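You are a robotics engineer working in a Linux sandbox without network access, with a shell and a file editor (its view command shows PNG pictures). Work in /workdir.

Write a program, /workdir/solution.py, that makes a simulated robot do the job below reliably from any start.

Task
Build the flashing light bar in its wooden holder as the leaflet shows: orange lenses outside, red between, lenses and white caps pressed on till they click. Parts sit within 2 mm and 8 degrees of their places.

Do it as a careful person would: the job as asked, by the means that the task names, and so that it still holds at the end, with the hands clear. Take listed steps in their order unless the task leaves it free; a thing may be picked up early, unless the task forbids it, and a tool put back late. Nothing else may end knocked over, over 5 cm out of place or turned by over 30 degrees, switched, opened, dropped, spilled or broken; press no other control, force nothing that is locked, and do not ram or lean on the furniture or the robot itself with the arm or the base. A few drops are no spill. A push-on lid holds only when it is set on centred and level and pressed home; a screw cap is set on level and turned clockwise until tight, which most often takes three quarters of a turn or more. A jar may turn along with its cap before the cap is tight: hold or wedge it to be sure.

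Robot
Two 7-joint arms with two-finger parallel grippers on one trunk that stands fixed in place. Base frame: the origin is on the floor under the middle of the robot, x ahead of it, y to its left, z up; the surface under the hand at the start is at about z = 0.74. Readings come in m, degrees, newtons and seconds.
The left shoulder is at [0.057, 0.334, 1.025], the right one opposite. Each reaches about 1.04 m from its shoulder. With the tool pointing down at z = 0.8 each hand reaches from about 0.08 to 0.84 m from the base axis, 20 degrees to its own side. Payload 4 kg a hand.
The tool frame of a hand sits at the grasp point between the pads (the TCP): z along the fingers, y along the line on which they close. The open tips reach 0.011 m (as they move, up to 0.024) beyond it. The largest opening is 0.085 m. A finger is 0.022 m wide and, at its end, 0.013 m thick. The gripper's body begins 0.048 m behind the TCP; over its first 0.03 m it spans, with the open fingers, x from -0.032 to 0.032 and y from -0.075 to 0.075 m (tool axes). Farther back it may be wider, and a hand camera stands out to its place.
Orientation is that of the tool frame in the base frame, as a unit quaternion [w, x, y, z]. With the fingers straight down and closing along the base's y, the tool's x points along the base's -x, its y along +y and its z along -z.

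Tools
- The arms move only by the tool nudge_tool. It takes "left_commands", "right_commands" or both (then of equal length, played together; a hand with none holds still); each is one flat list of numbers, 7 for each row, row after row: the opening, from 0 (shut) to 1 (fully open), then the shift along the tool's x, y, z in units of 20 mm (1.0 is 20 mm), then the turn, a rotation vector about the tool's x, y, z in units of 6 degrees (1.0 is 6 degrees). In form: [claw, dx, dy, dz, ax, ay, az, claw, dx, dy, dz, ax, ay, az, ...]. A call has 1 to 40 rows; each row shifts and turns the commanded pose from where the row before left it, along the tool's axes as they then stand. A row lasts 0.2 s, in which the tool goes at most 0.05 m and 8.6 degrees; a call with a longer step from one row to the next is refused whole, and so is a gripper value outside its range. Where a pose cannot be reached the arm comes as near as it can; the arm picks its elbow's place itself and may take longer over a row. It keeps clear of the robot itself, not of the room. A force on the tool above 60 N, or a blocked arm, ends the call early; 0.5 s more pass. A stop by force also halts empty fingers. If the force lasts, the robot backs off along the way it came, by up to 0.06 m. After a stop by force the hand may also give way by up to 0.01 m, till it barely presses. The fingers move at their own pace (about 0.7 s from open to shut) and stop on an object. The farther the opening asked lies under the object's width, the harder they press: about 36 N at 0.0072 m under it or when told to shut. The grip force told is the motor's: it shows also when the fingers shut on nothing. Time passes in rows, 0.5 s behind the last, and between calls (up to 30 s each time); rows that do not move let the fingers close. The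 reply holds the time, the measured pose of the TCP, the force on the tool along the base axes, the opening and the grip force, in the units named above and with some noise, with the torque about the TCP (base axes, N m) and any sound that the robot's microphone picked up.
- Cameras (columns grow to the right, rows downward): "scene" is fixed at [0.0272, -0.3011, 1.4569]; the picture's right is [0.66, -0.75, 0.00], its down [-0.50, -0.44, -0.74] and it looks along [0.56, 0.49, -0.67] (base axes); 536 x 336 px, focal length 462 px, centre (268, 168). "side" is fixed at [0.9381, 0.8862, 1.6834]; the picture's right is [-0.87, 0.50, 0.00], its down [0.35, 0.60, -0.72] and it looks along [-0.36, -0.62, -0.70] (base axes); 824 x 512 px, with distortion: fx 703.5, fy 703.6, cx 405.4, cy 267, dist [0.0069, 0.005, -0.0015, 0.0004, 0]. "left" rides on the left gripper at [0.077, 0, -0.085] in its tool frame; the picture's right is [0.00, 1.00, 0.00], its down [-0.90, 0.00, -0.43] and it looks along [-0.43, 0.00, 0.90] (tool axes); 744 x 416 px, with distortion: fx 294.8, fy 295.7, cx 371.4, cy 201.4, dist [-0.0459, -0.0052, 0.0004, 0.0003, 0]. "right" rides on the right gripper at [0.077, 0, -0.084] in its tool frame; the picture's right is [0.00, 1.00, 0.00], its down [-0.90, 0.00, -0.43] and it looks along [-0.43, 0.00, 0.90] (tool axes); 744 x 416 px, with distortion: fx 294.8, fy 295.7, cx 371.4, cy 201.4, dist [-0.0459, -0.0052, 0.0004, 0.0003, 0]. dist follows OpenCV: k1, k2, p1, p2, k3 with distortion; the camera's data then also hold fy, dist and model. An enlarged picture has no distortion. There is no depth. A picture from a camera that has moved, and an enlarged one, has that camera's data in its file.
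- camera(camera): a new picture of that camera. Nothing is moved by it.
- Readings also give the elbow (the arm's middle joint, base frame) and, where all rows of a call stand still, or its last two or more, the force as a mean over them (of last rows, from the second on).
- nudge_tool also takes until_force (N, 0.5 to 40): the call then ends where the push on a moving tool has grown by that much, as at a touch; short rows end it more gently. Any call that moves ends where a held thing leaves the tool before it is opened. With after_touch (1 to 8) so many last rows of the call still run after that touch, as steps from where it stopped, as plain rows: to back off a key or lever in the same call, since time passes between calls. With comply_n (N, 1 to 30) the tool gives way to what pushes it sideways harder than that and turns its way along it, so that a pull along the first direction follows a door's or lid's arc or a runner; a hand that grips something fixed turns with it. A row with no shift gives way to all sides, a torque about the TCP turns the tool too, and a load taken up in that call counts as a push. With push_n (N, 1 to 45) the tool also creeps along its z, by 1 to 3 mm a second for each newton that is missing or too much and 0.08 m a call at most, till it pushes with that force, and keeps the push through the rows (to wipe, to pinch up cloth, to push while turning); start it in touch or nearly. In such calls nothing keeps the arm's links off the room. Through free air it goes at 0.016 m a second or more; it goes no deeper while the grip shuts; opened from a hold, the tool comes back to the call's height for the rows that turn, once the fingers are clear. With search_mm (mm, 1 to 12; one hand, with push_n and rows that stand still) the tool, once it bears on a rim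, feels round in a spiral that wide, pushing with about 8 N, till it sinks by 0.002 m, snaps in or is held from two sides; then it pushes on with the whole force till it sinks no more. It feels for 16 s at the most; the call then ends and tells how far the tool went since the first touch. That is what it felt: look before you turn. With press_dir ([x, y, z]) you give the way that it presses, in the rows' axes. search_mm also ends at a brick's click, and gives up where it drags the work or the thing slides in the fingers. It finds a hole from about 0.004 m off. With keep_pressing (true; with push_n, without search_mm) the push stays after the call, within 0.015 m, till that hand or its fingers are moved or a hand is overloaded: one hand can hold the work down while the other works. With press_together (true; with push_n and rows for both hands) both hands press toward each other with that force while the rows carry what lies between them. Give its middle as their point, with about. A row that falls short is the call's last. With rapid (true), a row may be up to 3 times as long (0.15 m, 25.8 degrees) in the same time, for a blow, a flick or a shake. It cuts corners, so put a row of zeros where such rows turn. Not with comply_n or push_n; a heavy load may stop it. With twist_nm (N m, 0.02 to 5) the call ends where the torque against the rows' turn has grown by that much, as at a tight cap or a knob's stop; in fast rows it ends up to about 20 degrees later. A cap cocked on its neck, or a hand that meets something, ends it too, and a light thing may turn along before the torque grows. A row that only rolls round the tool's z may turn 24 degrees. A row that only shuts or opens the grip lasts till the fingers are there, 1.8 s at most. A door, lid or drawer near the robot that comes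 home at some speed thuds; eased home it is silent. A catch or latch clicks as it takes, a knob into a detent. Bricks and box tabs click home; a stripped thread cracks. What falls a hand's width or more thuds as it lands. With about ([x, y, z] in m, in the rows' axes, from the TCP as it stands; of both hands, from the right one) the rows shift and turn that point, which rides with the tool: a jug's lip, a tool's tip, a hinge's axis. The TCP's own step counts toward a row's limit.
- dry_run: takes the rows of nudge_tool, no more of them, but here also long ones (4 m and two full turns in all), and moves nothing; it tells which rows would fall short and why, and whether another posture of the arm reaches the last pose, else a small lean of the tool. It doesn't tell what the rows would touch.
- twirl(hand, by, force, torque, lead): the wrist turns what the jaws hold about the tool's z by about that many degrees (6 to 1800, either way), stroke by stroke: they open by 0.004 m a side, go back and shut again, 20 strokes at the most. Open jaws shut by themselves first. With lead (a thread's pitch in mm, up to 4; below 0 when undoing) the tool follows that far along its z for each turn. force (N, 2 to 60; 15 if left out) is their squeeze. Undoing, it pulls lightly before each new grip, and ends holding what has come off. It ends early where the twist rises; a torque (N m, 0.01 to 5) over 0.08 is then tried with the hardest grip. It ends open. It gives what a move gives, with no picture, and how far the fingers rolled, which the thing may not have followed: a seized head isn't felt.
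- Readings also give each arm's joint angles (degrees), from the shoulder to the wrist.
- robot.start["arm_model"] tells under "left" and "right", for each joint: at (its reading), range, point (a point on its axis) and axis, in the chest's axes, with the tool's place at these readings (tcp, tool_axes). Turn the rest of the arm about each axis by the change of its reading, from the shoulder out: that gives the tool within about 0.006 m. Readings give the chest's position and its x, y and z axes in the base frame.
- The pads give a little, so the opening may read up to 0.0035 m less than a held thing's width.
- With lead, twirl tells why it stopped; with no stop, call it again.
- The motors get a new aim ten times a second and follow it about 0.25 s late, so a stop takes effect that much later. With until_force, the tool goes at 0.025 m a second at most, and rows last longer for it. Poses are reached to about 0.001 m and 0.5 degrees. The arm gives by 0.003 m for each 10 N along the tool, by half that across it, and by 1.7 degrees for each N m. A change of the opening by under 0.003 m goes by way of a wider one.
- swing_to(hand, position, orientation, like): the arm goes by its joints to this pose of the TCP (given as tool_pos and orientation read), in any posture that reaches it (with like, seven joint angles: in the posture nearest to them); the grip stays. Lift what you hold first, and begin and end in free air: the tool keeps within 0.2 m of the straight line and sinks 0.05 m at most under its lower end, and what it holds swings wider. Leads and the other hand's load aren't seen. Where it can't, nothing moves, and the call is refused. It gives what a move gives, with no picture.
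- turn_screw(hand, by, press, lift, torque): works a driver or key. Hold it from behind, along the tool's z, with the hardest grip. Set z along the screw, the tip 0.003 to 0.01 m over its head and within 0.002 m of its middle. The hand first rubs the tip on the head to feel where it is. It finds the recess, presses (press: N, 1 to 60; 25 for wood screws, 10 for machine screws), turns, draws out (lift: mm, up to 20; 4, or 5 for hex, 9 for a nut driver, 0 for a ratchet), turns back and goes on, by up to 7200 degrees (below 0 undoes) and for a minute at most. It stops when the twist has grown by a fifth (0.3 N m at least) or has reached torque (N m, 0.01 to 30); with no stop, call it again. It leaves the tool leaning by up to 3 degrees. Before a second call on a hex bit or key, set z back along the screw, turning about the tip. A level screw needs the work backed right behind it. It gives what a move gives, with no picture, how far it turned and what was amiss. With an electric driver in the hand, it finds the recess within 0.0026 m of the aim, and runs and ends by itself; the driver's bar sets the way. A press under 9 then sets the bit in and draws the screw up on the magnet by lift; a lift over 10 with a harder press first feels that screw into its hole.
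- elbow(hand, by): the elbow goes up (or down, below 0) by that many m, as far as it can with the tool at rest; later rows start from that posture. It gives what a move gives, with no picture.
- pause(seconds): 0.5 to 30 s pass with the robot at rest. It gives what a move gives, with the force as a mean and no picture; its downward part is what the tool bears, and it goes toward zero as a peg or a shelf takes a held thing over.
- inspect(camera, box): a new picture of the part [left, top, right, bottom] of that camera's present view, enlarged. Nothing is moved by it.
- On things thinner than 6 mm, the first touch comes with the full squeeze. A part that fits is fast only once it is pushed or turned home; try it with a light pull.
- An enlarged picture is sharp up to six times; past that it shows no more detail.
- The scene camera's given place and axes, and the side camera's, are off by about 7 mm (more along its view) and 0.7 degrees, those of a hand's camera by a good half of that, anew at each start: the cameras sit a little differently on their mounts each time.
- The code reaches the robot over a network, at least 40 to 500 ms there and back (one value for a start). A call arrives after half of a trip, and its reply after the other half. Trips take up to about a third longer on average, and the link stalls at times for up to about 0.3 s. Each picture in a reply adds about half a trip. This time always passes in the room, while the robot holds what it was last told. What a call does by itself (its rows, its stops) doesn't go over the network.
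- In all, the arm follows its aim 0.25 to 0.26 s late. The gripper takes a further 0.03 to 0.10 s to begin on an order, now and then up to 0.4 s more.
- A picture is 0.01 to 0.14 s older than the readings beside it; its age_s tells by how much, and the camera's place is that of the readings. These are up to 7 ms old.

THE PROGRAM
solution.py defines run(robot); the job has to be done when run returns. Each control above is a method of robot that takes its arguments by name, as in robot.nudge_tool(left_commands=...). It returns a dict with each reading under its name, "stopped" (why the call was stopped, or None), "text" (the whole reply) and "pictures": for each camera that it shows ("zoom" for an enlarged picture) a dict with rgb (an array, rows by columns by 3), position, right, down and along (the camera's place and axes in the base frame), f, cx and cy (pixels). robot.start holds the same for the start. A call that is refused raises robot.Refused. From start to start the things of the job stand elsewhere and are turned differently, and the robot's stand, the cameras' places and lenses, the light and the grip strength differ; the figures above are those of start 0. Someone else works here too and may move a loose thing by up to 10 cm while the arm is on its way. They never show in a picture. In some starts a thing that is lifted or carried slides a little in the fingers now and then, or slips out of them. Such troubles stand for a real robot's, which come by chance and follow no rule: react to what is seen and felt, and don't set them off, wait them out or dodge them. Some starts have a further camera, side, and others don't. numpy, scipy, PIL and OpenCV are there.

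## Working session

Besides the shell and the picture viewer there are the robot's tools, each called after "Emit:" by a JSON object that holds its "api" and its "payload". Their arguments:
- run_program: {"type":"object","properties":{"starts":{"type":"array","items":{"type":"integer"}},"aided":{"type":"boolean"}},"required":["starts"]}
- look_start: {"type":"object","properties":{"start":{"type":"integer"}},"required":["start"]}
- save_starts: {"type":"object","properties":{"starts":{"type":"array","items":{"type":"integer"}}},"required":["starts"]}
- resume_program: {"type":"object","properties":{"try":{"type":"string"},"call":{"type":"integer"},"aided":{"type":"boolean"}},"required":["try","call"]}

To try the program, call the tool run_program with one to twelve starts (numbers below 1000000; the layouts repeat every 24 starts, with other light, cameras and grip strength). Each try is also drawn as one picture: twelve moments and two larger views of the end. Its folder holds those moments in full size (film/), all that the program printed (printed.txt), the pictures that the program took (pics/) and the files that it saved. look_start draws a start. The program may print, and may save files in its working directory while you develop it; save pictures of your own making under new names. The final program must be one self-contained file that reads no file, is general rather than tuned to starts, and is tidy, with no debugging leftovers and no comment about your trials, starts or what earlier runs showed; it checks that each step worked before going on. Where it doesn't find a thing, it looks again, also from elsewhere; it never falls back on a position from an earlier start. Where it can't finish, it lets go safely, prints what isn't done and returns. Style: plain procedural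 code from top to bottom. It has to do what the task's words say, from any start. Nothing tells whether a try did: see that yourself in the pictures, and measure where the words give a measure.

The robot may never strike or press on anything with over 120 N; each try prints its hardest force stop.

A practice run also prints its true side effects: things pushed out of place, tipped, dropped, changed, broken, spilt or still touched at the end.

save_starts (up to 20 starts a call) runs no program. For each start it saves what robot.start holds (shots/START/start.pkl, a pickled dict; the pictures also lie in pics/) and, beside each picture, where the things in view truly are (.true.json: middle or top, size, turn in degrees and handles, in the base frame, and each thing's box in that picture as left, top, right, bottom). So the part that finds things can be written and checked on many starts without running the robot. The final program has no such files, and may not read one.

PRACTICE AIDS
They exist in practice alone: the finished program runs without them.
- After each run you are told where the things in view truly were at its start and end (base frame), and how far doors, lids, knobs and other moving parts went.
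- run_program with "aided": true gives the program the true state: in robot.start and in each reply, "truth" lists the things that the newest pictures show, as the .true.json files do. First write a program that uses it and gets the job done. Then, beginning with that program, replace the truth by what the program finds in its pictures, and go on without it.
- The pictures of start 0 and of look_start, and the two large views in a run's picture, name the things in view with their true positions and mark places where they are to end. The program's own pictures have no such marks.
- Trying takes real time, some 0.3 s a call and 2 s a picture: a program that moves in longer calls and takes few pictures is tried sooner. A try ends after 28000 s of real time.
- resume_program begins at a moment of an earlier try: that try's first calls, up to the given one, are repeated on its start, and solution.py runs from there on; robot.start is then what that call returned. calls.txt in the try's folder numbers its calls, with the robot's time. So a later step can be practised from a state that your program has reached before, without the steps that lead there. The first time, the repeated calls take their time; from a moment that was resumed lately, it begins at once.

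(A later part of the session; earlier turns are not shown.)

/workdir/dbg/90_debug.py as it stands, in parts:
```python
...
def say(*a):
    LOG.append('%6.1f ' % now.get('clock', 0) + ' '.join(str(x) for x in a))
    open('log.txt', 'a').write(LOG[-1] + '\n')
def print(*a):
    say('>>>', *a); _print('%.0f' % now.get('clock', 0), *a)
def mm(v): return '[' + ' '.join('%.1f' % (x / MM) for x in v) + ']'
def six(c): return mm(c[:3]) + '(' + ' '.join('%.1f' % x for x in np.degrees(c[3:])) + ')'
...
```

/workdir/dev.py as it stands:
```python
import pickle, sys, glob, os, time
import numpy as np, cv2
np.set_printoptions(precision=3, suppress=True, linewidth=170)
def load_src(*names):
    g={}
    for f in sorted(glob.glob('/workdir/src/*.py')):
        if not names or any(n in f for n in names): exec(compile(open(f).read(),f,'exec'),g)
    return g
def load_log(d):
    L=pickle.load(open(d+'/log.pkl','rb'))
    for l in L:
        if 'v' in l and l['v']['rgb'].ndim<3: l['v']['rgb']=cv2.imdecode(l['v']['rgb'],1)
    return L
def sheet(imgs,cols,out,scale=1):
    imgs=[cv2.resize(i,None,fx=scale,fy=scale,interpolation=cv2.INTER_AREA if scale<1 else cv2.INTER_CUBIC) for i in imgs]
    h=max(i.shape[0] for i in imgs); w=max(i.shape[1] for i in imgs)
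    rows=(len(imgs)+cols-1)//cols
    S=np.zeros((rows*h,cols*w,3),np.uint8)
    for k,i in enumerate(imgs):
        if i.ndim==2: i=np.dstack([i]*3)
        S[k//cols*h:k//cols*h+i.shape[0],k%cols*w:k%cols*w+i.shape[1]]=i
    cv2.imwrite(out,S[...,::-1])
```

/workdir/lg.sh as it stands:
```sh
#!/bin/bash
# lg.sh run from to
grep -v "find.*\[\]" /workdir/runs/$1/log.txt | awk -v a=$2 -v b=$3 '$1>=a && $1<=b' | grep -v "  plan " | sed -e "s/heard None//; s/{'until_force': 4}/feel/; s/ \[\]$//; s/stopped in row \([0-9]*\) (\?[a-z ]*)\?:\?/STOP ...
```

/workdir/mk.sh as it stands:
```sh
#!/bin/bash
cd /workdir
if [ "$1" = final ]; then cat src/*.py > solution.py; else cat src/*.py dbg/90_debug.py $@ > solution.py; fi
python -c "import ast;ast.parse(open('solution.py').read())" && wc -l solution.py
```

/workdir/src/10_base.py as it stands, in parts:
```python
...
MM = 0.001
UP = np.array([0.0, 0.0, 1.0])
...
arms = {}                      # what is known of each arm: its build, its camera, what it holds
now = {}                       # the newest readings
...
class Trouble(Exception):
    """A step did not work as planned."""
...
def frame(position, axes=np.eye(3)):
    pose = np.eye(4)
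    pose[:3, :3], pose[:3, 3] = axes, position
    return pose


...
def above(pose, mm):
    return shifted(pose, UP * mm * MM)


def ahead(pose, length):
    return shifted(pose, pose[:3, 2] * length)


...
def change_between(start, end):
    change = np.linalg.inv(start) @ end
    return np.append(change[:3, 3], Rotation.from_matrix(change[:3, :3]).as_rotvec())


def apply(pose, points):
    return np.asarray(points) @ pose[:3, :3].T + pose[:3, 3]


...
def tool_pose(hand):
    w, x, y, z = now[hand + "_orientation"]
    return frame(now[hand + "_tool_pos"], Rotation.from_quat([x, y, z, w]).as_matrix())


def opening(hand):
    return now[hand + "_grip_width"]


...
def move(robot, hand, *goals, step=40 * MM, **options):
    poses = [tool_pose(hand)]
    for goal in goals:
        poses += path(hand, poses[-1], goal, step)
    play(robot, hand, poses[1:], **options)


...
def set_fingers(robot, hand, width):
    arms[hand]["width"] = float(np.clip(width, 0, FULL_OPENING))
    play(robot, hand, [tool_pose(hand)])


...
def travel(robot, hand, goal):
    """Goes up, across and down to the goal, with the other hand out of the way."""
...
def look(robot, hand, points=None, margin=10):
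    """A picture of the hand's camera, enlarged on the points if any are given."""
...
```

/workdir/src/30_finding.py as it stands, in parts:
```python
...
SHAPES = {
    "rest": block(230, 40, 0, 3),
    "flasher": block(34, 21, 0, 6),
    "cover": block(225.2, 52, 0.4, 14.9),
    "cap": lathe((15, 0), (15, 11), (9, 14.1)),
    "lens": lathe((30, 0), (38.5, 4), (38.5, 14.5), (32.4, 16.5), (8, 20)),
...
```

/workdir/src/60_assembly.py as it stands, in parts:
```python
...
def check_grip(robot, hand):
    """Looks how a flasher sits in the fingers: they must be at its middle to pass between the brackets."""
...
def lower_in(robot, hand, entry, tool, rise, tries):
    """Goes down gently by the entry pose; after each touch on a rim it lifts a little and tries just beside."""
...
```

```bash
cd /workdir; for s in 1 2 3; do echo == $s; ./lg.sh 018_start$s 0 2000 170 | awk '/FIT (flasher|cover)/{p=1} p{print} /fitted|Trouble/{p=0} /SEEN/{print}' | grep -v "look #\|feel miss" | sed 's/^[0-9.]* part-goal//; s/^[0-9.]* //' | tr '\n' ' ' | sed 's/FIT/\nFIT/g; s/SEEN flasher\|SEEN [a-z ]*/\n &/g'; echo; done
```

```text
== 1

FIT flasher -0.07200000000000001 in hand [-0.7 -0.4 24.8] tilt 0.1 q 0.72 L {} miss [0.0 -0.2 0.4] F [0.6, 0.5, 0.3] w 20.8/11N  [-0.6 1.2 2.7](-0.0 0.2 0.0) [-0.0 0.1 -0.2](0.2 -0.3 0.0) fitted 
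FIT flasher 0.07200000000000001 in hand [0.6 -0.0 24.1] tilt 1.2 q 0.73 R {} miss [0.5 -0.1 0.5] F [0.6, 0.0, 0.1] w 21.0/10N  [-1.1 0.8 0.1](0.2 0.1 0.0) fitted 
FIT flasher 0.024 in hand [0.8 -0.0 24.3] tilt 0.8 q 0.73 R {} miss [-0.7 0.1 -0.1] F [0.2, -1.5, -1.1] w 21.0/11N  [-1.3 0.5 7.9](0.2 -0.3 0.2) [-0.6 -0.3 0.1](-0.0 0.2 0.2) fitted 
FIT flasher -0.024 in hand [0.7 -0.0 24.1] tilt 1.0 q 0.74 R {} miss [0.7 0.5 0.9] F [0.7, 0.6, -0.4] w 20.7/11N  [0.2 -0.1 -0.1](0.2 0.1 -0.3) fitted 
 SEEN flasher [0.3 0.7 -0.1](0.3 -0.3 -0.3) q 0.84 
 SEEN flasher [0.6 0.6 -0.4](0.6 0.1 -0.4) q 0.84 
 SEEN flasher [0.0 -0.7 -0.0](-0.0 0.7 -0.1) q 0.85 
 SEEN flasher [-0.3 -1.0 0.3](-0.2 0.4 -0.1) q 0.82 
FIT cover 0.0 R {} miss [-0.1 0.1 -0.4] F [0.5, -0.6, 0.1] w 18.1/28N  [-0.2 0.6 1.3](0.2 0.3 -0.1) fitted 
 SEEN cover [-1.8 -0.8 4.8](11.2 -0.6 -0.1) q 0.81 
 SEEN cap [-2.2 1.1 2.4](1.0 0.9 -0.2) q 1.00 
 SEEN cap [-3.0 -0.9 2.5](-1.3 1.2 0.1) q 1.00 
 SEEN orange lens [-0.7 0.7 4.5](1.5 1.7 0.7) q 1.00 
 SEEN red lens [-0.7 -0.4 4.0](-1.2 -0.2 -0.7) q 1.00 
 SEEN red lens [-1.5 -0.0 3.8](-0.1 -0.4 0.0) q 1.00 
 SEEN orange lens [-3.0 -0.4 4.7](-1.1 1.1 0.2) q 1.00 
== 2

FIT flasher -0.07200000000000001 in hand [1.0 -0.6 23.1] tilt 0.2 q 0.72 L {} miss [-0.0 0.1 -0.6] F [0.5, -0.3, -0.1] w 20.5/16N  [0.8 1.9 3.8](0.1 -0.1 -0.0) [0.5 -0.7 -0.1](0.1 -0.1 -0.0) fitted 
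FIT flasher -0.024 in hand [0.8 -0.6 23.6] tilt 0.3 q 0.73 L {} miss [-0.6 -0.3 -0.6] F [0.4, -0.1, 0.1] w 20.8/17N  [1.2 1.8 4.3](-0.1 -0.1 -0.1) [0.0 -0.1 0.1](0.0 -0.2 -0.1) fitted 
FIT flasher 0.024 in hand [-0.6 -0.6 23.3] tilt 0.1 q 0.73 L {} miss [0.6 -0.1 0.8] F [-0.2, -0.6, 0.4] w 20.9/16N  [-0.5 -0.1 -0.2](0.3 0.0 0.2) fitted 
FIT flasher 0.07200000000000001 in hand [-0.8 -0.7 23.5] tilt 0.3 q 0.72 L {} miss [0.5 0.2 1.2] F [0.3, 0.7, 0.2] w 20.8/17N  [-1.6 1.0 8.1](0.2 0.0 -0.1) [-0.9 0.0 7.9](0.2 0.0 -0.1) [-1.8 0.0 8.3](-0.6 0.2 -0.1) [0.4 0.4 0.1](0.2 0.0 0.4) fitted 
 SEEN flasher [0.7 -0.8 -0.0](0.7 0.3 0.2) q 0.84 
 SEEN flasher [1.0 -0.1 -0.2](1.2 0.6 0.1) q 0.83 
 SEEN flasher [-1.1 1.0 -1.0](18.8 -18.0 12.6) q 0.14 
 SEEN flasher [0.1 -0.2 0.1](-0.4 0.8 0.3) q 0.82 
FIT cover 0.0 L {} miss [-1.4 -0.2 1.5] F [-0.3, 0.4, 0.7] w 17.4/43N  [-0.4 -0.3 0.5](-0.1 -0.3 0.2) fitted 
 SEEN cover [-0.2 -0.2 3.2](10.2 0.5 0.3) q 0.83 
 SEEN cap [-3.3 1.1 3.2](1.3 1.8 0.1) q 1.00 
 SEEN cap [1.9 0.5 2.4](0.9 -1.8 0.0) q 1.00 
 SEEN orange lens [-3.0 0.4 5.4](2.1 0.6 0.6) q 1.00 
 SEEN red lens [-1.6 -0.1 4.4](-1.0 -1.3 -0.2) q 1.00 
 SEEN red lens [0.9 0.1 4.2](1.1 -0.4 0.7) q 1.00 
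 SEEN orange lens [-0.6 -0.4 4.6](-0.9 1.7 -0.3) q 1.00 
== 3

FIT flasher -0.07200000000000001 in hand [0.6 -0.7 23.4] tilt 0.9 q 0.72 L {} miss [1.0 -1.3 1.1] F [-0.3, 0.1, 0.9] w 20.6/8N  [0.4 -0.6 0.0](0.2 -0.0 -0.1) L {} miss [0.1 0.0 -0.1] F [0.0, 0.0, 0.3] w 28.3/0N  L {} miss [0.5 0.1 -0.9] F [-0.5, -0.1, -0.2] w 28.3/0N  fitted 
FIT flasher -0.024 >>> Trouble: the flasher sits askew in the fingers 
FIT flasher -0.024 in hand [0.2 -0.7 23.4] tilt 0.5 q 0.73 L {} miss [-0.9 0.7 0.6] F [0.0, -0.5, 1.1] w 20.4/10N  [1.4 -0.8 7.8](-0.1 -0.1 0.1) [-0.3 0.6 -0.1](0.2 0.1 -0.5) L {} miss [0.4 0.2 -0.4] F [-1.0, -0.5, 3.9] w 27.0/1N  fitted 
FIT flasher 0.024 in hand [-0.6 -0.7 24.6] tilt 0.7 q 0.72 L {} miss [-0.2 -0.2 0.2] F [-0.5, -0.1, -0.4] w 20.6/8N  [-0.2 1.3 3.8](0.2 -0.0 -0.2) [-0.1 -0.0 2.4](-0.2 0.0 0.2) [-0.2 0.1 2.4](-0.0 -0.2 0.2) [1.0 -0.3 2.6](-0.0 -0.2 -0.0) [1.0 -0.0 2.9](-0.3 0.3 -0.4) [-0.3 0.1 2.5](-0.0 -0.2 0.1) [0.3 -0.0 2.7](0.3 -0.0 -0.0) [0.1 -0.5 2.7](-0.3 0.2 -0.0) [-0.0 0.8 2.6](0.2 0.1 -0.0) [0.6 -0.2 2.5](-0.2 -0.3 -0.0) [0.0 -0.3 2.6](0.2 -0.0 -0.0) [0.1 0.0 2.6](0.5 -0.2 -0.0) >>> Trouble: the flasher did not go into its place 
FIT flasher 0.024 in hand [1.2 -0.7 23.6] tilt 0.3 q 0.72 L {} miss [0.6 0.7 0.5] F [0.1, 1.1, 0.2] w 20.7/8N  [0.2 0.6 0.1](-0.1 0.1 -0.0) fitted 
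FIT flasher 0.07200000000000001 in hand [0.8 -0.7 23.5] tilt 0.3 q 0.75 L {} miss [1.7 0.7 0.4] F [0.6, -0.8, -0.3] w 20.9/10N  [-0.3 -0.6 7.9](0.0 0.2 -0.2) [-0.5 -0.1 0.0](0.0 0.2 -0.2) L {} miss [0.0 0.0 -0.4] F [0.1, 0.4, 1.4] w 28.4/0N  fitted 
 SEEN flasher [1.0 1.3 0.0](0.8 0.2 -0.2) q 0.84 
 SEEN flasher [0.7 0.8 -0.2](1.9 0.6 -0.4) q 0.83 
 SEEN flasher [-1.1 0.2 -0.8](5.5 32.7 -2.6) q 0.33 
 SEEN flasher [0.6 0.0 0.5](0.1 0.6 -0.2) q 0.82 
FIT cover 0.0 L {} miss [0.6 -1.4 0.5] F [0.1, -0.5, 0.4] w 18.0/26N  [-0.4 -0.9 -0.1](0.0 -0.1 0.2) fitted 
 SEEN cover [-1.7 -0.6 2.7](7.8 -1.0 -0.4) q 0.83 
 SEEN cap [-3.6 -0.5 2.8](1.1 1.5 0.2) q 1.00 
 SEEN cap [1.6 1.0 2.7](1.1 -1.6 0.1) q 1.00 
 SEEN orange lens [-1.9 0.8 4.9](1.4 1.0 0.3) q 1.00 
 SEEN red lens [-0.6 0.6 4.5](-0.9 -1.3 -0.2) q 1.00 
 SEEN red lens [0.1 -0.6 4.6](1.8 -1.6 0.0) q 1.00 
 SEEN orange lens [-1.3 -1.2 4.9](-1.2 1.1 -0.3) q 1.00 
```

```bash
cd /workdir; python - <<'E'
from dev import *
ims=[]
for s in (2,3):
    L=load_log('runs/018_start%d'%s)
    ims+=[l['v']['rgb'] for l in L if l['tag']=='review'][:2]
sheet(ims,2,'tmp/a.png',1)
E
./lg.sh 018_start3 225 320 170
```

```text
225.2 L feel miss [0.5 0.5 1.7] F [0.2, 0.4, 2.2] w 30.4/0N 
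226.7 L {} miss [2.0 -0.5 1.9] F [1.0, -0.4, 5.1] w 20.6/9N 
228.0 took w 20.6 grip [-2.1 0.0 25.3]
228.0 FIT flasher 0.024
233.1 look #21 check_grip
233.1 in hand [-0.6 -0.7 24.6] tilt 0.7 q 0.72
235.3 L {} miss [-0.2 -0.2 0.2] F [-0.5, -0.1, -0.4] w 20.6/8N 
238.6 L feel miss [1.2 0.2 5.8] F [-0.3, -0.3, 0.7] w 20.6/8N STOP11
238.6 part-goal [-0.2 1.3 3.8](0.2 -0.0 -0.2)
241.3 L feel miss [0.0 0.1 4.4] F [0.2, -1.3, 0.4] w 20.6/8N STOP9
241.3 part-goal [-0.1 -0.0 2.4](-0.2 0.0 0.2)
244.4 L feel miss [0.1 0.3 4.4] F [-0.7, 0.2, 0.2] w 20.6/9N STOP10
244.4 part-goal [-0.2 0.1 2.4](-0.0 -0.2 0.2)
247.4 L feel miss [-0.3 -0.9 4.6] F [0.1, -0.1, 1.2] w 20.6/9N STOP10
247.4 part-goal [1.0 -0.3 2.6](-0.0 -0.2 -0.0)
250.1 L feel miss [0.1 -1.1 4.9] F [-0.1, -0.4, 1.4] w 20.6/8N STOP9
250.1 part-goal [1.0 -0.0 2.9](-0.3 0.3 -0.4)
252.9 L feel miss [0.1 0.4 4.5] F [0.2, -0.8, 0.8] w 20.6/8N STOP10
252.9 part-goal [-0.3 0.1 2.5](-0.0 -0.2 0.1)
256.0 L feel miss [-0.2 -0.3 4.7] F [0.8, 0.5, -0.6] w 20.6/9N STOP10
256.0 part-goal [0.3 -0.0 2.7](0.3 -0.0 -0.0)
258.7 L feel miss [-0.4 -0.2 4.7] F [1.2, 0.7, -1.1] w 20.6/9N STOP9
258.7 part-goal [0.1 -0.5 2.7](-0.3 0.2 -0.0)
261.6 L feel miss [0.7 -0.0 4.6] F [-0.4, -0.3, 0.5] w 20.6/9N STOP10
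261.6 part-goal [-0.0 0.8 2.6](0.2 0.1 -0.0)
264.4 L feel miss [-0.2 -0.5 4.5] F [0.3, 1.0, 0.1] w 20.6/8N STOP10
264.4 part-goal [0.6 -0.2 2.5](-0.2 -0.3 -0.0)
267.4 L feel miss [-0.4 -0.0 4.6] F [-0.7, 0.8, -0.6] w 20.6/8N STOP10
267.4 part-goal [0.0 -0.3 2.6](0.2 -0.0 -0.0)
270.4 L feel miss [-0.2 -0.0 4.6] F [0.8, -0.4, 0.0] w 20.6/8N STOP10
270.4 part-goal [0.1 0.0 2.6](0.5 -0.2 -0.0)
272.1 >>> Trouble: the flasher did not go into its place
273.5 set down at [114.2 106.5 25.5] yaw 270 t 0.4
278.8 L feel miss [0.0 -0.2 2.6] F [-0.2, -0.1, 1.3] w 20.6/9N STOP6
278.8 part-goal [-129.8 114.0 -14.2](-0.5 0.3 -0.0)
289.9 look #22 look_again
289.9 find flasher ['[114.4 106.3 -1.1] y-90 t1 q0.83'] t 0.9
289.9 TAKE flasher left
295.2 L feel miss [-0.8 0.2 -1.8] F [-0.6, 0.2, -0.2] w 30.2/0N 
297.0 L feel miss [0.9 0.3 1.6] F [0.3, 1.4, 2.1] w 30.1/0N 
298.5 L {} miss [-0.1 -0.3 0.5] F [-1.6, 0.4, 3.1] w 20.7/8N 
300.0 took w 20.7 grip [0.0 0.0 23.8]
300.0 FIT flasher 0.024
302.7 look #23 check_grip
302.7 in hand [1.2 -0.7 23.6] tilt 0.3 q 0.72
305.0 L {} miss [0.6 0.7 0.5] F [0.1, 1.1, 0.2] w 20.7/8N 
308.1 L feel miss [0.6 -0.3 2.1] F [-0.2, -1.0, 0.1] w 20.7/8N STOP11
308.1 part-goal [0.2 0.6 0.1](-0.1 0.1 -0.0)
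312.0 fitted
317.0 look #24 look_again
317.0 find flasher ['[-77.3 66.8 0.5] y180 t1 q0.79'] t 0.9
317.0 TAKE flasher left
```

View /workdir/tmp/a.png

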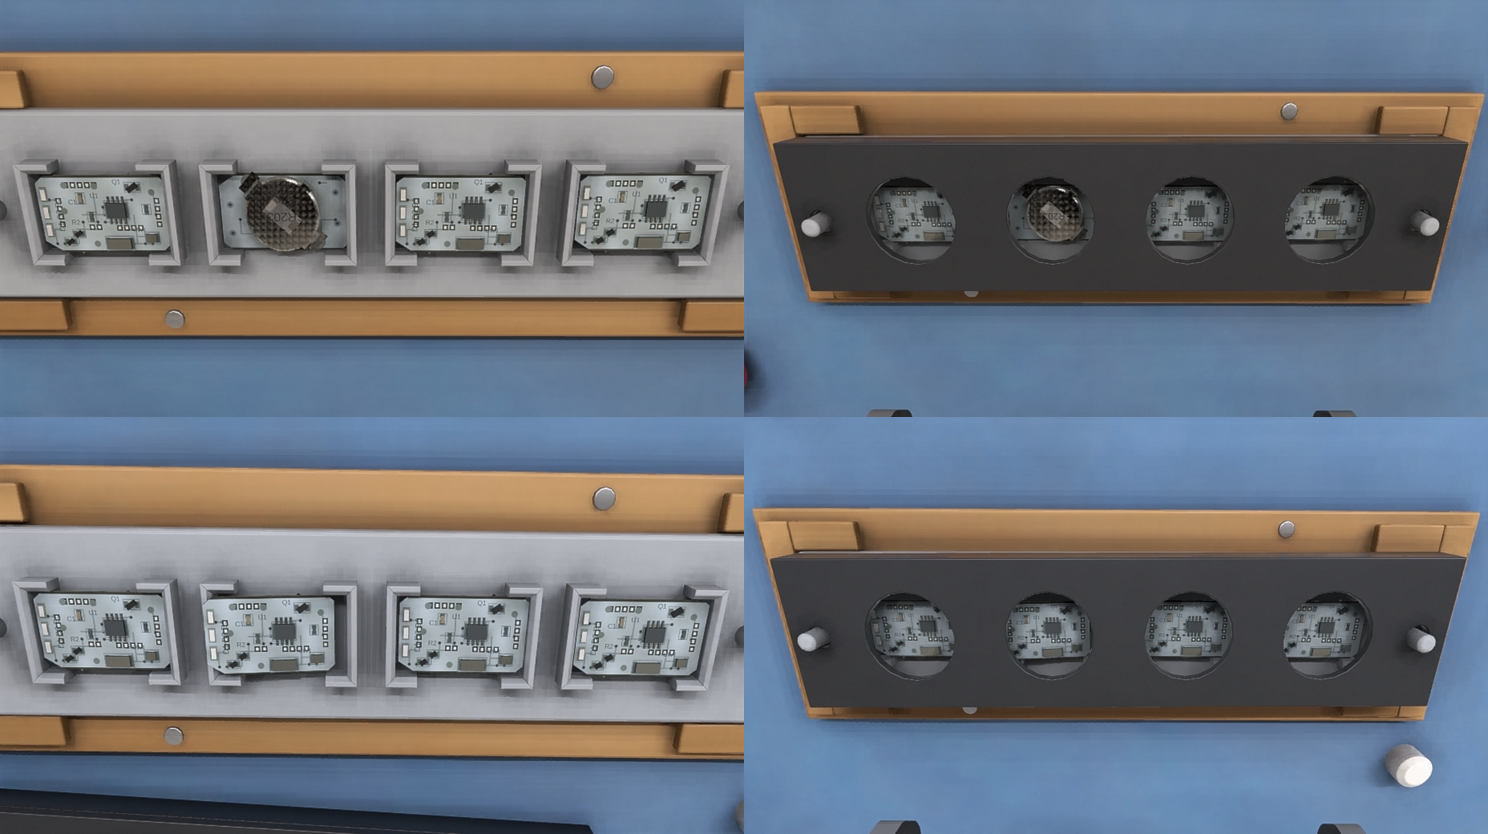

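```bash
cd /workdir; python - <<'E'
from dev import *
ims=[]
for s in (2,3):
    L=load_log('runs/018_start%d'%s)
    ks=[k for k,l in enumerate(L) if l['tag']=='check_grip'][-2:]
    for k in range(ks[0],ks[1]+1):
        l=L[k]; print(s,k,l['tag'],round(l['clock']),[(t['centre'],t['yaw'],t['tilt']) for t in l['truth'] if 'flasher' in t['name'] and abs(t['centre'][0]-.625)<.01])
    ims+=[L[k]['v']['rgb'] for k in ks]
sheet(ims,2,'tmp/a.png',1)
E
./lg.sh 018_start2 195 240 170; grep -n "" runs/018_start2/calls.txt | awk -F'[ :]+' '{print}' | sed -n 78,95p | cut -c1-260
```

```text
2 19 check_grip 210 [([0.625, 0.177, 0.757], -90.0, 0), ([0.625, 0.079, 0.776], -90.0, 0), ([0.625, 0.129, 0.757], -90.0, 0)]
2 20 survey 233 [([0.625, 0.177, 0.757], -90.0, 0), ([0.626, 0.081, 0.757], -90.0, 180), ([0.626, 0.129, 0.757], -90.0, 0)]
2 21 survey 238 [([0.625, 0.177, 0.757], -90.0, 0), ([0.626, 0.081, 0.757], -90.0, 180), ([0.626, 0.129, 0.757], -90.0, 0)]
2 22 survey 250 [([0.625, 0.177, 0.757], -90.0, 0), ([0.626, 0.081, 0.757], -90.0, 180), ([0.626, 0.129, 0.757], -90.0, 0)]
2 23 look_again 263 [([0.625, 0.177, 0.757], -90.0, 0), ([0.626, 0.081, 0.757], -90.0, 180), ([0.626, 0.129, 0.757], -90.0, 0)]
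2 24 check_grip 277 [([0.623, 0.032, 0.772], -90.0, 0), ([0.625, 0.177, 0.757], -90.0, 0), ([0.626, 0.081, 0.757], -90.0, 180), ([0.626, 0.129, 0.757], -90.0, 0)]
3 23 check_grip 303 [([0.625, 0.028, 0.777], -90.0, 0), ([0.624, 0.128, 0.757], -90.0, 0), ([0.624, 0.079, 0.757], -90.0, 0)]
3 24 look_again 317 [([0.625, 0.028, 0.759], -90.0, 9), ([0.625, 0.128, 0.757], -90.0, 0), ([0.626, 0.08, 0.757], -90.0, 0)]
3 25 check_grip 332 [([0.625, 0.028, 0.759], -90.0, 9), ([0.625, -0.016, 0.776], -91.0, 0), ([0.625, 0.128, 0.757], -90.0, 0), ([0.626, 0.08, 0.757], -90.0, 0)]
198.0 L feel miss [-0.2 1.0 -3.3] F [0.8, -0.4, 0.3] w 29.8/0N 
199.6 L feel miss [0.7 0.0 1.6] F [1.0, 0.6, 2.1] w 29.8/1N 
201.1 L {} miss [-1.0 -0.9 0.5] F [-0.2, 0.6, 3.6] w 20.9/15N 
202.5 took w 20.9 grip [-0.8 0.0 23.8]
202.5 FIT flasher 0.024
210.5 look #19 check_grip
210.5 in hand [-0.6 -0.6 23.3] tilt 0.1 q 0.73
212.7 L {} miss [0.6 -0.1 0.8] F [-0.2, -0.6, 0.4] w 20.9/16N 
216.1 L feel miss [-0.3 0.5 1.8] F [0.8, -1.4, -0.2] w 20.9/16N STOP11
216.1 part-goal [-0.5 -0.1 -0.2](0.3 0.0 0.2)
219.7 fitted
232.9 look #20 survey
232.9 find flasher ['[0.7 23.2 13.0] y-90 t1 q0.83'] t 2.2
238.1 look #21 survey
78:78 226.5 s nudge_tool
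79:79 228.8 s swing_to
80:80 232.9 s nudge_tool
81:81 233.2 s inspect
82:82 238.1 s nudge_tool
83:83 238.3 s inspect
84:84 244.9 s nudge_tool
85:85 246.9 s swing_to
86:86 250.1 s nudge_tool
87:87 250.4 s inspect
88:88 263.0 s nudge_tool
89:89 263.3 s inspect
90:90 265.7 s nudge_tool
91:91 267.9 s nudge_tool
92:92 269.5 s nudge_tool
93:93 270.7 s nudge_tool
94:94 272.1 s nudge_tool
95:95 276.9 s nudge_tool
```

View /workdir/tmp/a.png

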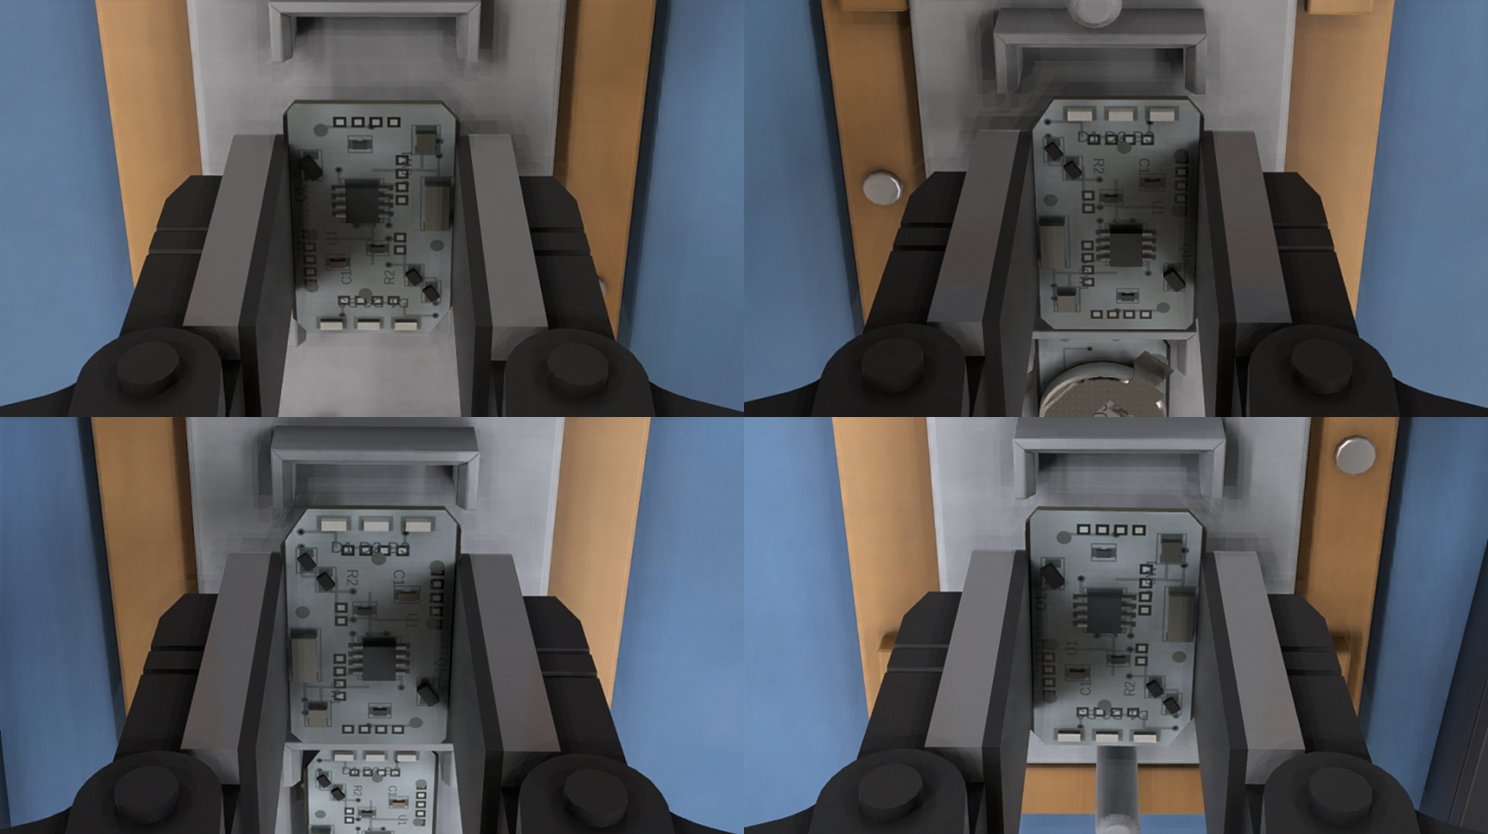

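```bash
cd /workdir; cat > dbg/x2.py <<'E'

def tru(goal):
    ts = [t for t in now.get('truth') or [] if 'flasher' in t['name']]
    t = min(ts, key=lambda t: np.linalg.norm(np.array(t['centre']) - goal[:3, 3]))
    return (np.array(t['centre']) - goal[:3, 3] - UP * .003), t['tilt']
def st(tag, hand, tool, goal):
    d, tilt = tru(goal)
    say('X', tag, six(change_between(tool, tool_pose(hand))), 'F', now[hand + '_ft_force'], 'w %.1f' % (opening(hand) / MM), 'true', mm(d), tilt)
    return tilt
def fit_in(robot, hand, seat, goal):
    load = arms[hand]["load"]
    travel(robot, hand, above(goal @ np.linalg.inv(load["grip"]), 18))
    check_grip(robot, hand)
    tool = goal @ np.linalg.inv(load["grip"])
    entry = tool @ frame([load["grip"][0, 3], 0, 0])
    grip_width = arms[hand]['width']
    move(robot, hand, above(entry, 11))
    for k in range(12):
        if not lower_in(robot, hand, entry, tool, 8, 12):
            move(robot, hand, above(tool, 18), step=5 * MM)
            raise Trouble('not in')
        st('in', hand, tool, goal)
        arms[hand]['load'] = None
        set_fingers(robot, hand, load['width'] + 7 * MM)
        a = st('open', hand, tool, goal)
        move(robot, hand, ahead(tool_pose(hand), -15 * MM))
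        if st('up', hand, tool, goal) > 3 or a > 3:
            say('EVENT'); look(robot, hand, apply(goal, SHAPES['flasher']), 30); break
        if k == 11: break
        lower_in(robot, hand, entry, entry, 8, 12)
        set_fingers(robot, hand, grip_width)
        st('shut', hand, tool, goal)
        arms[hand]['load'] = load
        move(robot, hand, above(entry, 11), step=3 * MM)
    move(robot, hand, ahead(tool_pose(hand), -65 * MM))
    load['part'].update(seat=seat, pose=goal); seat['part'] = load['part']
STEPS = STEPS[:1]
E
./mk.sh dbg/x2.py
```

```text
1322 solution.py
```

Emit:
{"api": "run_program", "payload": {"starts": [2,3], "aided": true}}

```text
start 2: the program ran to its end; ended at 557 s after 242 calls; force stops 0; side effects: none; picture: runs/019_start2/film.png
truly, at the start (base frame, m): flasher unit middle [0.518, 0.27, 0.755], turned 34.0 degrees; flasher unit middle [0.681, 0.264, 0.743], turned -14.0 degrees; flasher unit middle [0.765, 0.257, 0.743], turned 37.0 degrees; flasher unit middle [0.589, 0.365, 0.743], turned -176.0 degrees; black front cover middle [0.749, 0.082, 0.748], turned 82.0 degrees; white post cap middle [0.588, 0.325, 0.747], turned -56.0 degrees; white post cap middle [0.63, 0.268, 0.747], turned -79.0 degrees; orange lens middle [0.515, -0.041, 0.75], turned -75.0 degrees; red lens middle [0.505, 0.038, 0.75], turned 67.0 degrees; red lens middle [0.696, -0.079, 0.75], turned 133.0 degrees; orange lens middle [0.484, -0.111, 0.75], turned -64.0 degrees; teal round cell middle [0.55, 0.445, 0.751], turned -90.0 degrees; red signal lamp middle [0.49, 0.46, 0.752], turned -89.0 degrees; teal round cell middle [0.6, 0.445, 0.751], turned -90.0 degrees; spacer sleeve middle [0.68, 0.408, 0.756],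 turned -90.0 degrees; green signal lamp middle [0.49, 0.51, 0.752], turned -85.0 degrees
truly, at the end (base frame, m): flasher unit middle [0.624, 0.131, 0.751], turned -90.0 degrees; flasher unit middle [0.724, 0.269, 0.743], turned -87.0 degrees; flasher unit middle [0.626, 0.168, 0.757], turned -90.0 degrees; flasher unit middle [0.626, 0.178, 0.751], turned -90.0 degrees; black front cover middle [0.72, 0.1, 0.757], turned 90.0 degrees; white post cap middle [0.588, 0.325, 0.747], turned -56.0 degrees; white post cap middle [0.628, 0.282, 0.747], turned -79.0 degrees; orange lens middle [0.515, -0.041, 0.75], turned -75.0 degrees; red lens middle [0.505, 0.038, 0.75], turned 67.0 degrees; red lens middle [0.696, -0.079, 0.75], turned 133.0 degrees; orange lens middle [0.484, -0.111, 0.75], turned -64.0 degrees; grey back plate middle [0.688, 0.197, 0.761], turned -91.0 degrees; yellow t-shirt middle [0.579, -0.325, 0.778]; leaflet middle [0.914, 0.142, 0.873], turned -93.0 degrees; spacer sleeve middle [0.68, 0.408, 0.756], turned -90.0 degrees; teal round cell middle [0.6, 0.445, 0.751], turned -90.0 degrees
146 Trouble: the flasher sits askew in the fingers
230 Trouble: not in
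242 Trouble: the flasher is not where it was seen
278 Trouble: the flasher slipped out of the fingers
486 Trouble: the flasher slipped out of the fingers
545 Trouble: the cover is not where it was seen
553 Not done: flasher, flasher, flasher

start 3: the program ran to its end; ended at 1879 s after 923 calls; force stops 0; side effects: none; picture: runs/019_start3/film.png
truly, at the start (base frame, m): flasher unit middle [0.66, 0.309, 0.743], turned 148.0 degrees; flasher unit middle [0.548, 0.121, 0.743], turned -180.0 degrees; flasher unit middle [0.487, 0.352, 0.743], turned -161.0 degrees; flasher unit middle [0.739, 0.169, 0.743], turned 11.0 degrees; black front cover middle [0.712, 0.013, 0.748], turned -93.0 degrees; white post cap middle [0.596, 0.277, 0.747], turned -102.0 degrees; white post cap middle [0.687, 0.182, 0.747], turned -79.0 degrees; orange lens middle [0.519, -0.065, 0.75], turned -106.0 degrees; red lens middle [0.512, 0.005, 0.75], turned -78.0 degrees; red lens middle [0.696, -0.162, 0.75], turned -66.0 degrees; orange lens middle [0.596, -0.149, 0.75], turned -89.0 degrees; red signal lamp middle [0.49, 0.41, 0.752], turned -89.0 degrees; teal round cell middle [0.55, 0.395, 0.751], turned -90.0 degrees; teal round cell middle [0.6, 0.395, 0.751], turned -90.0 degrees; yellow t-shirt middle [0.579, -0.375, 0.778]; green signal lamp middle [0.49, 0.46, 0.752], turned -85.0 degrees
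truly, at the end (base frame, m): flasher unit middle [0.625, 0.039, 0.759], turned -90.0 degrees; flasher unit middle [0.63, -0.009, 0.76], turned -91.0 degrees; flasher unit middle [0.625, 0.135, 0.761], turned -90.0 degrees; flasher unit middle [0.625, 0.087, 0.76], turned -90.0 degrees; black front cover middle [0.712, 0.013, 0.748], turned -93.0 degrees; white post cap middle [0.596, 0.277, 0.747], turned -102.0 degrees; white post cap middle [0.687, 0.182, 0.747], turned -79.0 degrees; orange lens middle [0.519, -0.065, 0.75], turned -106.0 degrees; red lens middle [0.512, 0.005, 0.75], turned -78.0 degrees; red lens middle [0.696, -0.162, 0.75], turned -66.0 degrees; orange lens middle [0.596, -0.149, 0.75], turned -89.0 degrees; grey back plate middle [0.626, 0.064, 0.766], turned -90.0 degrees; yellow t-shirt middle [0.579, -0.375, 0.778]; spacer sleeve middle [0.68, 0.358, 0.756], turned -90.0 degrees; leaflet middle [0.922, 0.054, 0.873], turned -101.0 degrees; teal round cell middle [0.6, 0.395, 0.751], turned -90.0 degrees
740 Trouble: the flasher slipped out of the fingers
742 Trouble: the left arm fell short of a pose
842 Trouble: not in
910 Trouble: not in
964 Trouble: not in
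1020 Trouble: not in
1075 Trouble: not in
1131 Trouble: not in
1186 Trouble: not in
1242 Trouble: not in
1296 Trouble: not in
1350 Trouble: not in
1404 Trouble: not in
1430 Trouble: the flasher sits askew in the fingers
1490 Trouble: not in
1548 Trouble: not in
1605 Trouble: not in
1662 Trouble: not in
1716 Trouble: not in
1772 Trouble: not in
1827 Trouble: not in
1829 Trouble: the flasher slipped out of the fingers
1830 Trouble: the right arm fell short of a pose
1856 Trouble: the fingers met something on the way to the flasher
1865 Trouble: the flasher is not where it was seen
1874 Not done: flasher
```

```bash
cd /workdir; grep " X \|EVENT\|FIT\|Trouble\|in hand" runs/019_start2/log.txt | sed 's/  */ /g' | awk '$1<280' | cut -c1-150; echo; grep " X \|EVENT\|FIT\|Trouble\|in hand" runs/019_start3/log.txt | sed 's/  */ /g' | awk '$1>690 && $1<745' | cut -c1-150;  grep -c "X up" runs/019_start3/log.txt; grep -B4 EVENT runs/019_start3/log.txt | cut -c1-170
```

```text
 146.3 >>> Trouble: the flasher sits askew in the fingers
 174.5 in hand [0.2 -0.7 23.7] tilt 0.4 q 0.72
 179.6 X in [0.1 -0.4 0.2](0.0 0.2 0.1) F [0.2, -1.0, 2.6] w 20.6 true [-0.1 0.8 -0.2] 0
 180.9 X open [-0.3 -0.7 0.6](0.1 0.1 0.1) F [0.9, -1.0, 4.4] w 27.8 true [-0.1 0.8 -0.2] 0
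 182.1 X up [-2.2 0.4 -10.4](0.0 0.2 -0.0) F [-0.4, 0.4, -0.2] w 27.8 true [-0.1 0.8 -0.2] 0
 188.8 X shut [0.2 0.4 0.0](-0.0 -0.2 0.1) F [-0.1, 0.5, 4.3] w 20.7 true [-0.1 0.8 -0.2] 0
 193.3 X in [-0.1 -0.4 0.0](-0.3 0.2 0.1) F [-0.3, 0.0, 2.0] w 20.7 true [-0.1 0.8 -0.2] 0
 194.5 X open [-0.3 -0.5 0.5](-0.2 0.0 0.1) F [-1.4, 0.0, 2.8] w 27.9 true [-0.1 0.8 -0.2] 0
 195.5 X up [-1.8 0.6 -13.1](-0.2 0.1 0.1) F [-0.6, -0.2, 0.1] w 27.9 true [0.9 0.8 -0.2] 0
 199.9 X shut [1.8 -0.4 0.3](-0.0 -0.2 0.1) F [-3.0, 0.6, 4.6] w 26.8 true [0.9 0.8 -0.2] 0
 230.3 >>> Trouble: not in
 241.5 >>> Trouble: the flasher is not where it was seen
 261.8 in hand [0.0 -0.6 23.6] tilt 0.4 q 0.71
 266.9 X in [-0.9 0.1 1.7](0.5 -0.2 0.3) F [-0.1, 0.2, -0.6] w 20.6 true [-0.1 1.8 -2.2] 1
 268.2 X open [-0.7 -0.1 1.3](0.6 -0.1 0.3) F [0.4, 1.1, -0.6] w 28.1 true [-0.1 0.8 -6.2] 0
 269.2 X up [-1.1 -0.3 -13.3](0.2 -0.1 0.3) F [-1.0, 1.5, -0.2] w 28.1 true [-0.1 0.8 -6.2] 0
 273.6 X shut [1.3 -1.4 1.0](0.1 -0.1 -0.3) F [0.2, 0.0, 1.7] w 16.9 true [1.9 1.8 -6.2] 0
 278.2 >>> Trouble: the flasher slipped out of the fingers

 694.4 X in [-0.1 1.1 -0.8](-0.1 0.2 0.4) F [-0.2, -0.5, 1.6] w 26.7 true [0.9 1.2 1.6] 1
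 696.0 X open [-0.2 2.2 -0.8](-0.3 -0.2 0.3) F [1.4, 0.4, 3.9] w 28.1 true [2.9 2.2 1.6] 1
 697.3 X up [0.1 0.0 -14.3](0.0 -0.2 0.3) F [0.1, -0.1, -0.5] w 27.6 true [-0.1 3.2 1.6] 1
 703.8 X shut [0.7 0.2 -1.0](-0.4 -0.2 -0.2) F [1.4, -0.6, 3.3] w 26.9 true [-0.1 2.2 1.6] 1
 708.9 X in [0.2 0.8 -1.1](-0.1 0.4 0.1) F [-0.9, 0.6, 3.8] w 26.9 true [0.9 2.2 1.6] 1
 710.5 X open [0.1 1.1 -0.7](-0.1 0.4 0.1) F [0.2, -0.8, 2.4] w 28.4 true [-0.1 2.2 1.6] 1
 711.7 X up [0.3 0.0 -13.4](-0.0 0.3 0.1) F [0.1, 0.4, -0.4] w 28.1 true [-0.1 2.2 1.6] 1
 716.1 X shut [-0.5 1.0 -1.0](0.0 -0.2 0.1) F [-2.2, 0.6, 2.6] w 26.9 true [0.9 2.2 1.6] 1
 720.7 X in [0.1 -0.5 -0.8](-0.0 0.3 -0.4) F [-1.0, 0.6, 2.4] w 26.9 true [-1.1 3.2 1.6] 1
 722.4 X open [-0.1 -0.3 -0.3](-0.2 0.2 -0.6) F [0.9, -0.6, 2.5] w 27.9 true [0.9 3.2 1.6] 1
 723.6 X up [0.4 -0.6 -13.4](-0.0 0.3 -0.4) F [-1.2, -0.7, 0.6] w 27.8 true [-1.1 4.2 1.6] 1
 740.4 >>> Trouble: the flasher slipped out of the fingers
 741.5 >>> Trouble: the left arm fell short of a pose
35
 328.9   play left {'until_force': 4} miss [-0.4 -1.6 2.9] F [0.4, -3.0, 0.2] w 26.7/21N heard None stopped in row 8 ( []
 328.9 X in [1.6 0.4 -0.9](-0.0 1.1 0.3) F [0.4, -3.0, 0.2] w 26.7 true [0.1 1.2 0.6] 1
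 330.5 X open [0.4 0.5 -0.9](-0.4 0.6 0.3) F [-0.6, -0.2, 0.2] w 28.1 true [0.1 1.2 0.6] 1
 331.6 X up [0.9 0.1 -16.4](-0.2 0.7 0.1) F [-0.2, 0.1, 0.7] w 28.1 true [1.1 0.2 2.6] 6
 331.6 EVENT
```

```bash
cd /workdir; python - <<'E'
s=open('dbg/x2.py').read()
s=s.replace("set_fingers(robot, hand, load['width'] + 7 * MM)","set_fingers(robot, hand, 38 * MM)")
s=s.replace("        lower_in(robot, hand, entry, entry, 8, 12)\n","        set_fingers(robot, hand, 23.5 * MM)\n        if not lower_in(robot, hand, entry, entry, 8, 12): break\n")
s=s.replace("        arms[hand]['load'] = load\n","        if opening(hand) > 22 * MM:\n            set_fingers(robot, hand, 38 * MM); break\n        arms[hand]['load'] = load\n")
s=s.replace("    move(robot, hand, ahead(tool_pose(hand), -65 * MM))","    set_fingers(robot, hand, 38 * MM)\n    move(robot, hand, ahead(tool_pose(hand), -65 * MM))")
s=s.replace("raise Trouble('not in')","raise KeyError('not in')")
open('dbg/x2.py','w').write(s)
E
./mk.sh dbg/x2.py
```

```text
1326 solution.py
```

Emit:
{"api": "run_program", "payload": {"starts": [2,3], "aided": true}}

```text
start 2: the program ran to its end; ended at 1099 s after 520 calls; force stops 0; side effects: none; picture: runs/020_start2/film.png
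truly, at the start (base frame, m): flasher unit middle [0.518, 0.27, 0.755], turned 34.0 degrees; flasher unit middle [0.681, 0.264, 0.743], turned -14.0 degrees; flasher unit middle [0.765, 0.257, 0.743], turned 37.0 degrees; flasher unit middle [0.589, 0.365, 0.743], turned -176.0 degrees; black front cover middle [0.749, 0.082, 0.748], turned 82.0 degrees; white post cap middle [0.588, 0.325, 0.747], turned -56.0 degrees; white post cap middle [0.63, 0.268, 0.747], turned -79.0 degrees; orange lens middle [0.515, -0.041, 0.75], turned -75.0 degrees; red lens middle [0.505, 0.038, 0.75], turned 67.0 degrees; red lens middle [0.696, -0.079, 0.75], turned 133.0 degrees; orange lens middle [0.484, -0.111, 0.75], turned -64.0 degrees; teal round cell middle [0.55, 0.445, 0.751], turned -90.0 degrees; red signal lamp middle [0.49, 0.46, 0.752], turned -89.0 degrees; teal round cell middle [0.6, 0.445, 0.751], turned -90.0 degrees; spacer sleeve middle [0.68, 0.408, 0.756], turned -90.0 degrees; green signal lamp middle [0.49, 0.51, 0.752], turned -85.0 degrees
truly, at the end (base frame, m): flasher unit middle [0.625, 0.081, 0.757], turned -90.0 degrees; flasher unit middle [0.626, 0.177, 0.757], turned -90.0 degrees; flasher unit middle [0.626, 0.129, 0.757], turned -90.0 degrees; flasher unit middle [0.625, 0.033, 0.757], turned -90.0 degrees; black front cover middle [0.749, 0.082, 0.748], turned 82.0 degrees; white post cap middle [0.588, 0.325, 0.747], turned -56.0 degrees; white post cap middle [0.63, 0.268, 0.747], turned -79.0 degrees; orange lens middle [0.515, -0.041, 0.75], turned -75.0 degrees; red lens middle [0.505, 0.038, 0.75], turned 67.0 degrees; red lens middle [0.696, -0.079, 0.75], turned 133.0 degrees; orange lens middle [0.484, -0.111, 0.75], turned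 -64.0 degrees; grey back plate middle [0.625, 0.105, 0.763], turned -90.0 degrees; yellow t-shirt middle [0.579, -0.325, 0.778]; spacer sleeve middle [0.68, 0.408, 0.756], turned -90.0 degrees; leaflet middle [0.914, 0.142, 0.873], turned -93.0 degrees; teal round cell middle [0.6, 0.445, 0.751], turned -90.0 degrees
384 Trouble: the fingers did not close on the flasher as they should
391 Trouble: the flasher is not where it was seen
1095 The light bar is built.

start 3: the program ran to its end; ended at 1019 s after 487 calls; force stops 0; side effects: none; picture: runs/020_start3/film.png
truly, at the start (base frame, m): flasher unit middle [0.66, 0.309, 0.743], turned 148.0 degrees; flasher unit middle [0.548, 0.121, 0.743], turned -180.0 degrees; flasher unit middle [0.487, 0.352, 0.743], turned -161.0 degrees; flasher unit middle [0.739, 0.169, 0.743], turned 11.0 degrees; black front cover middle [0.712, 0.013, 0.748], turned -93.0 degrees; white post cap middle [0.596, 0.277, 0.747], turned -102.0 degrees; white post cap middle [0.687, 0.182, 0.747], turned -79.0 degrees; orange lens middle [0.519, -0.065, 0.75], turned -106.0 degrees; red lens middle [0.512, 0.005, 0.75], turned -78.0 degrees; red lens middle [0.696, -0.162, 0.75], turned -66.0 degrees; orange lens middle [0.596, -0.149, 0.75], turned -89.0 degrees; red signal lamp middle [0.49, 0.41, 0.752], turned -89.0 degrees; teal round cell middle [0.55, 0.395, 0.751], turned -90.0 degrees; teal round cell middle [0.6, 0.395, 0.751], turned -90.0 degrees; yellow t-shirt middle [0.579, -0.375, 0.778]; green signal lamp middle [0.49, 0.46, 0.752], turned -85.0 degrees
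truly, at the end (base frame, m): flasher unit middle [0.625, -0.017, 0.757], turned -90.0 degrees; flasher unit middle [0.625, 0.078, 0.757], turned -90.0 degrees; flasher unit middle [0.625, 0.126, 0.757], turned -90.0 degrees; flasher unit middle [0.625, 0.03, 0.757], turned -90.0 degrees; black front cover middle [0.712, 0.013, 0.748], turned -93.0 degrees; white post cap middle [0.596, 0.277, 0.747], turned -102.0 degrees; white post cap middle [0.687, 0.182, 0.747], turned -79.0 degrees; orange lens middle [0.519, -0.065, 0.75], turned -106.0 degrees; red lens middle [0.512, 0.005, 0.75], turned -78.0 degrees; red lens middle [0.696, -0.162, 0.75], turned -66.0 degrees; orange lens middle [0.596, -0.149, 0.75], turned -89.0 degrees; grey back plate middle [0.625, 0.055, 0.763], turned -90.0 degrees; yellow t-shirt middle [0.579, -0.375, 0.778]; spacer sleeve middle [0.68, 0.358, 0.756], turned -90.0 degrees; leaflet middle [0.922, 0.054, 0.873], turned -101.0 degrees; teal round cell middle [0.6, 0.395, 0.751], turned -90.0 degrees
1015 The light bar is built.
```

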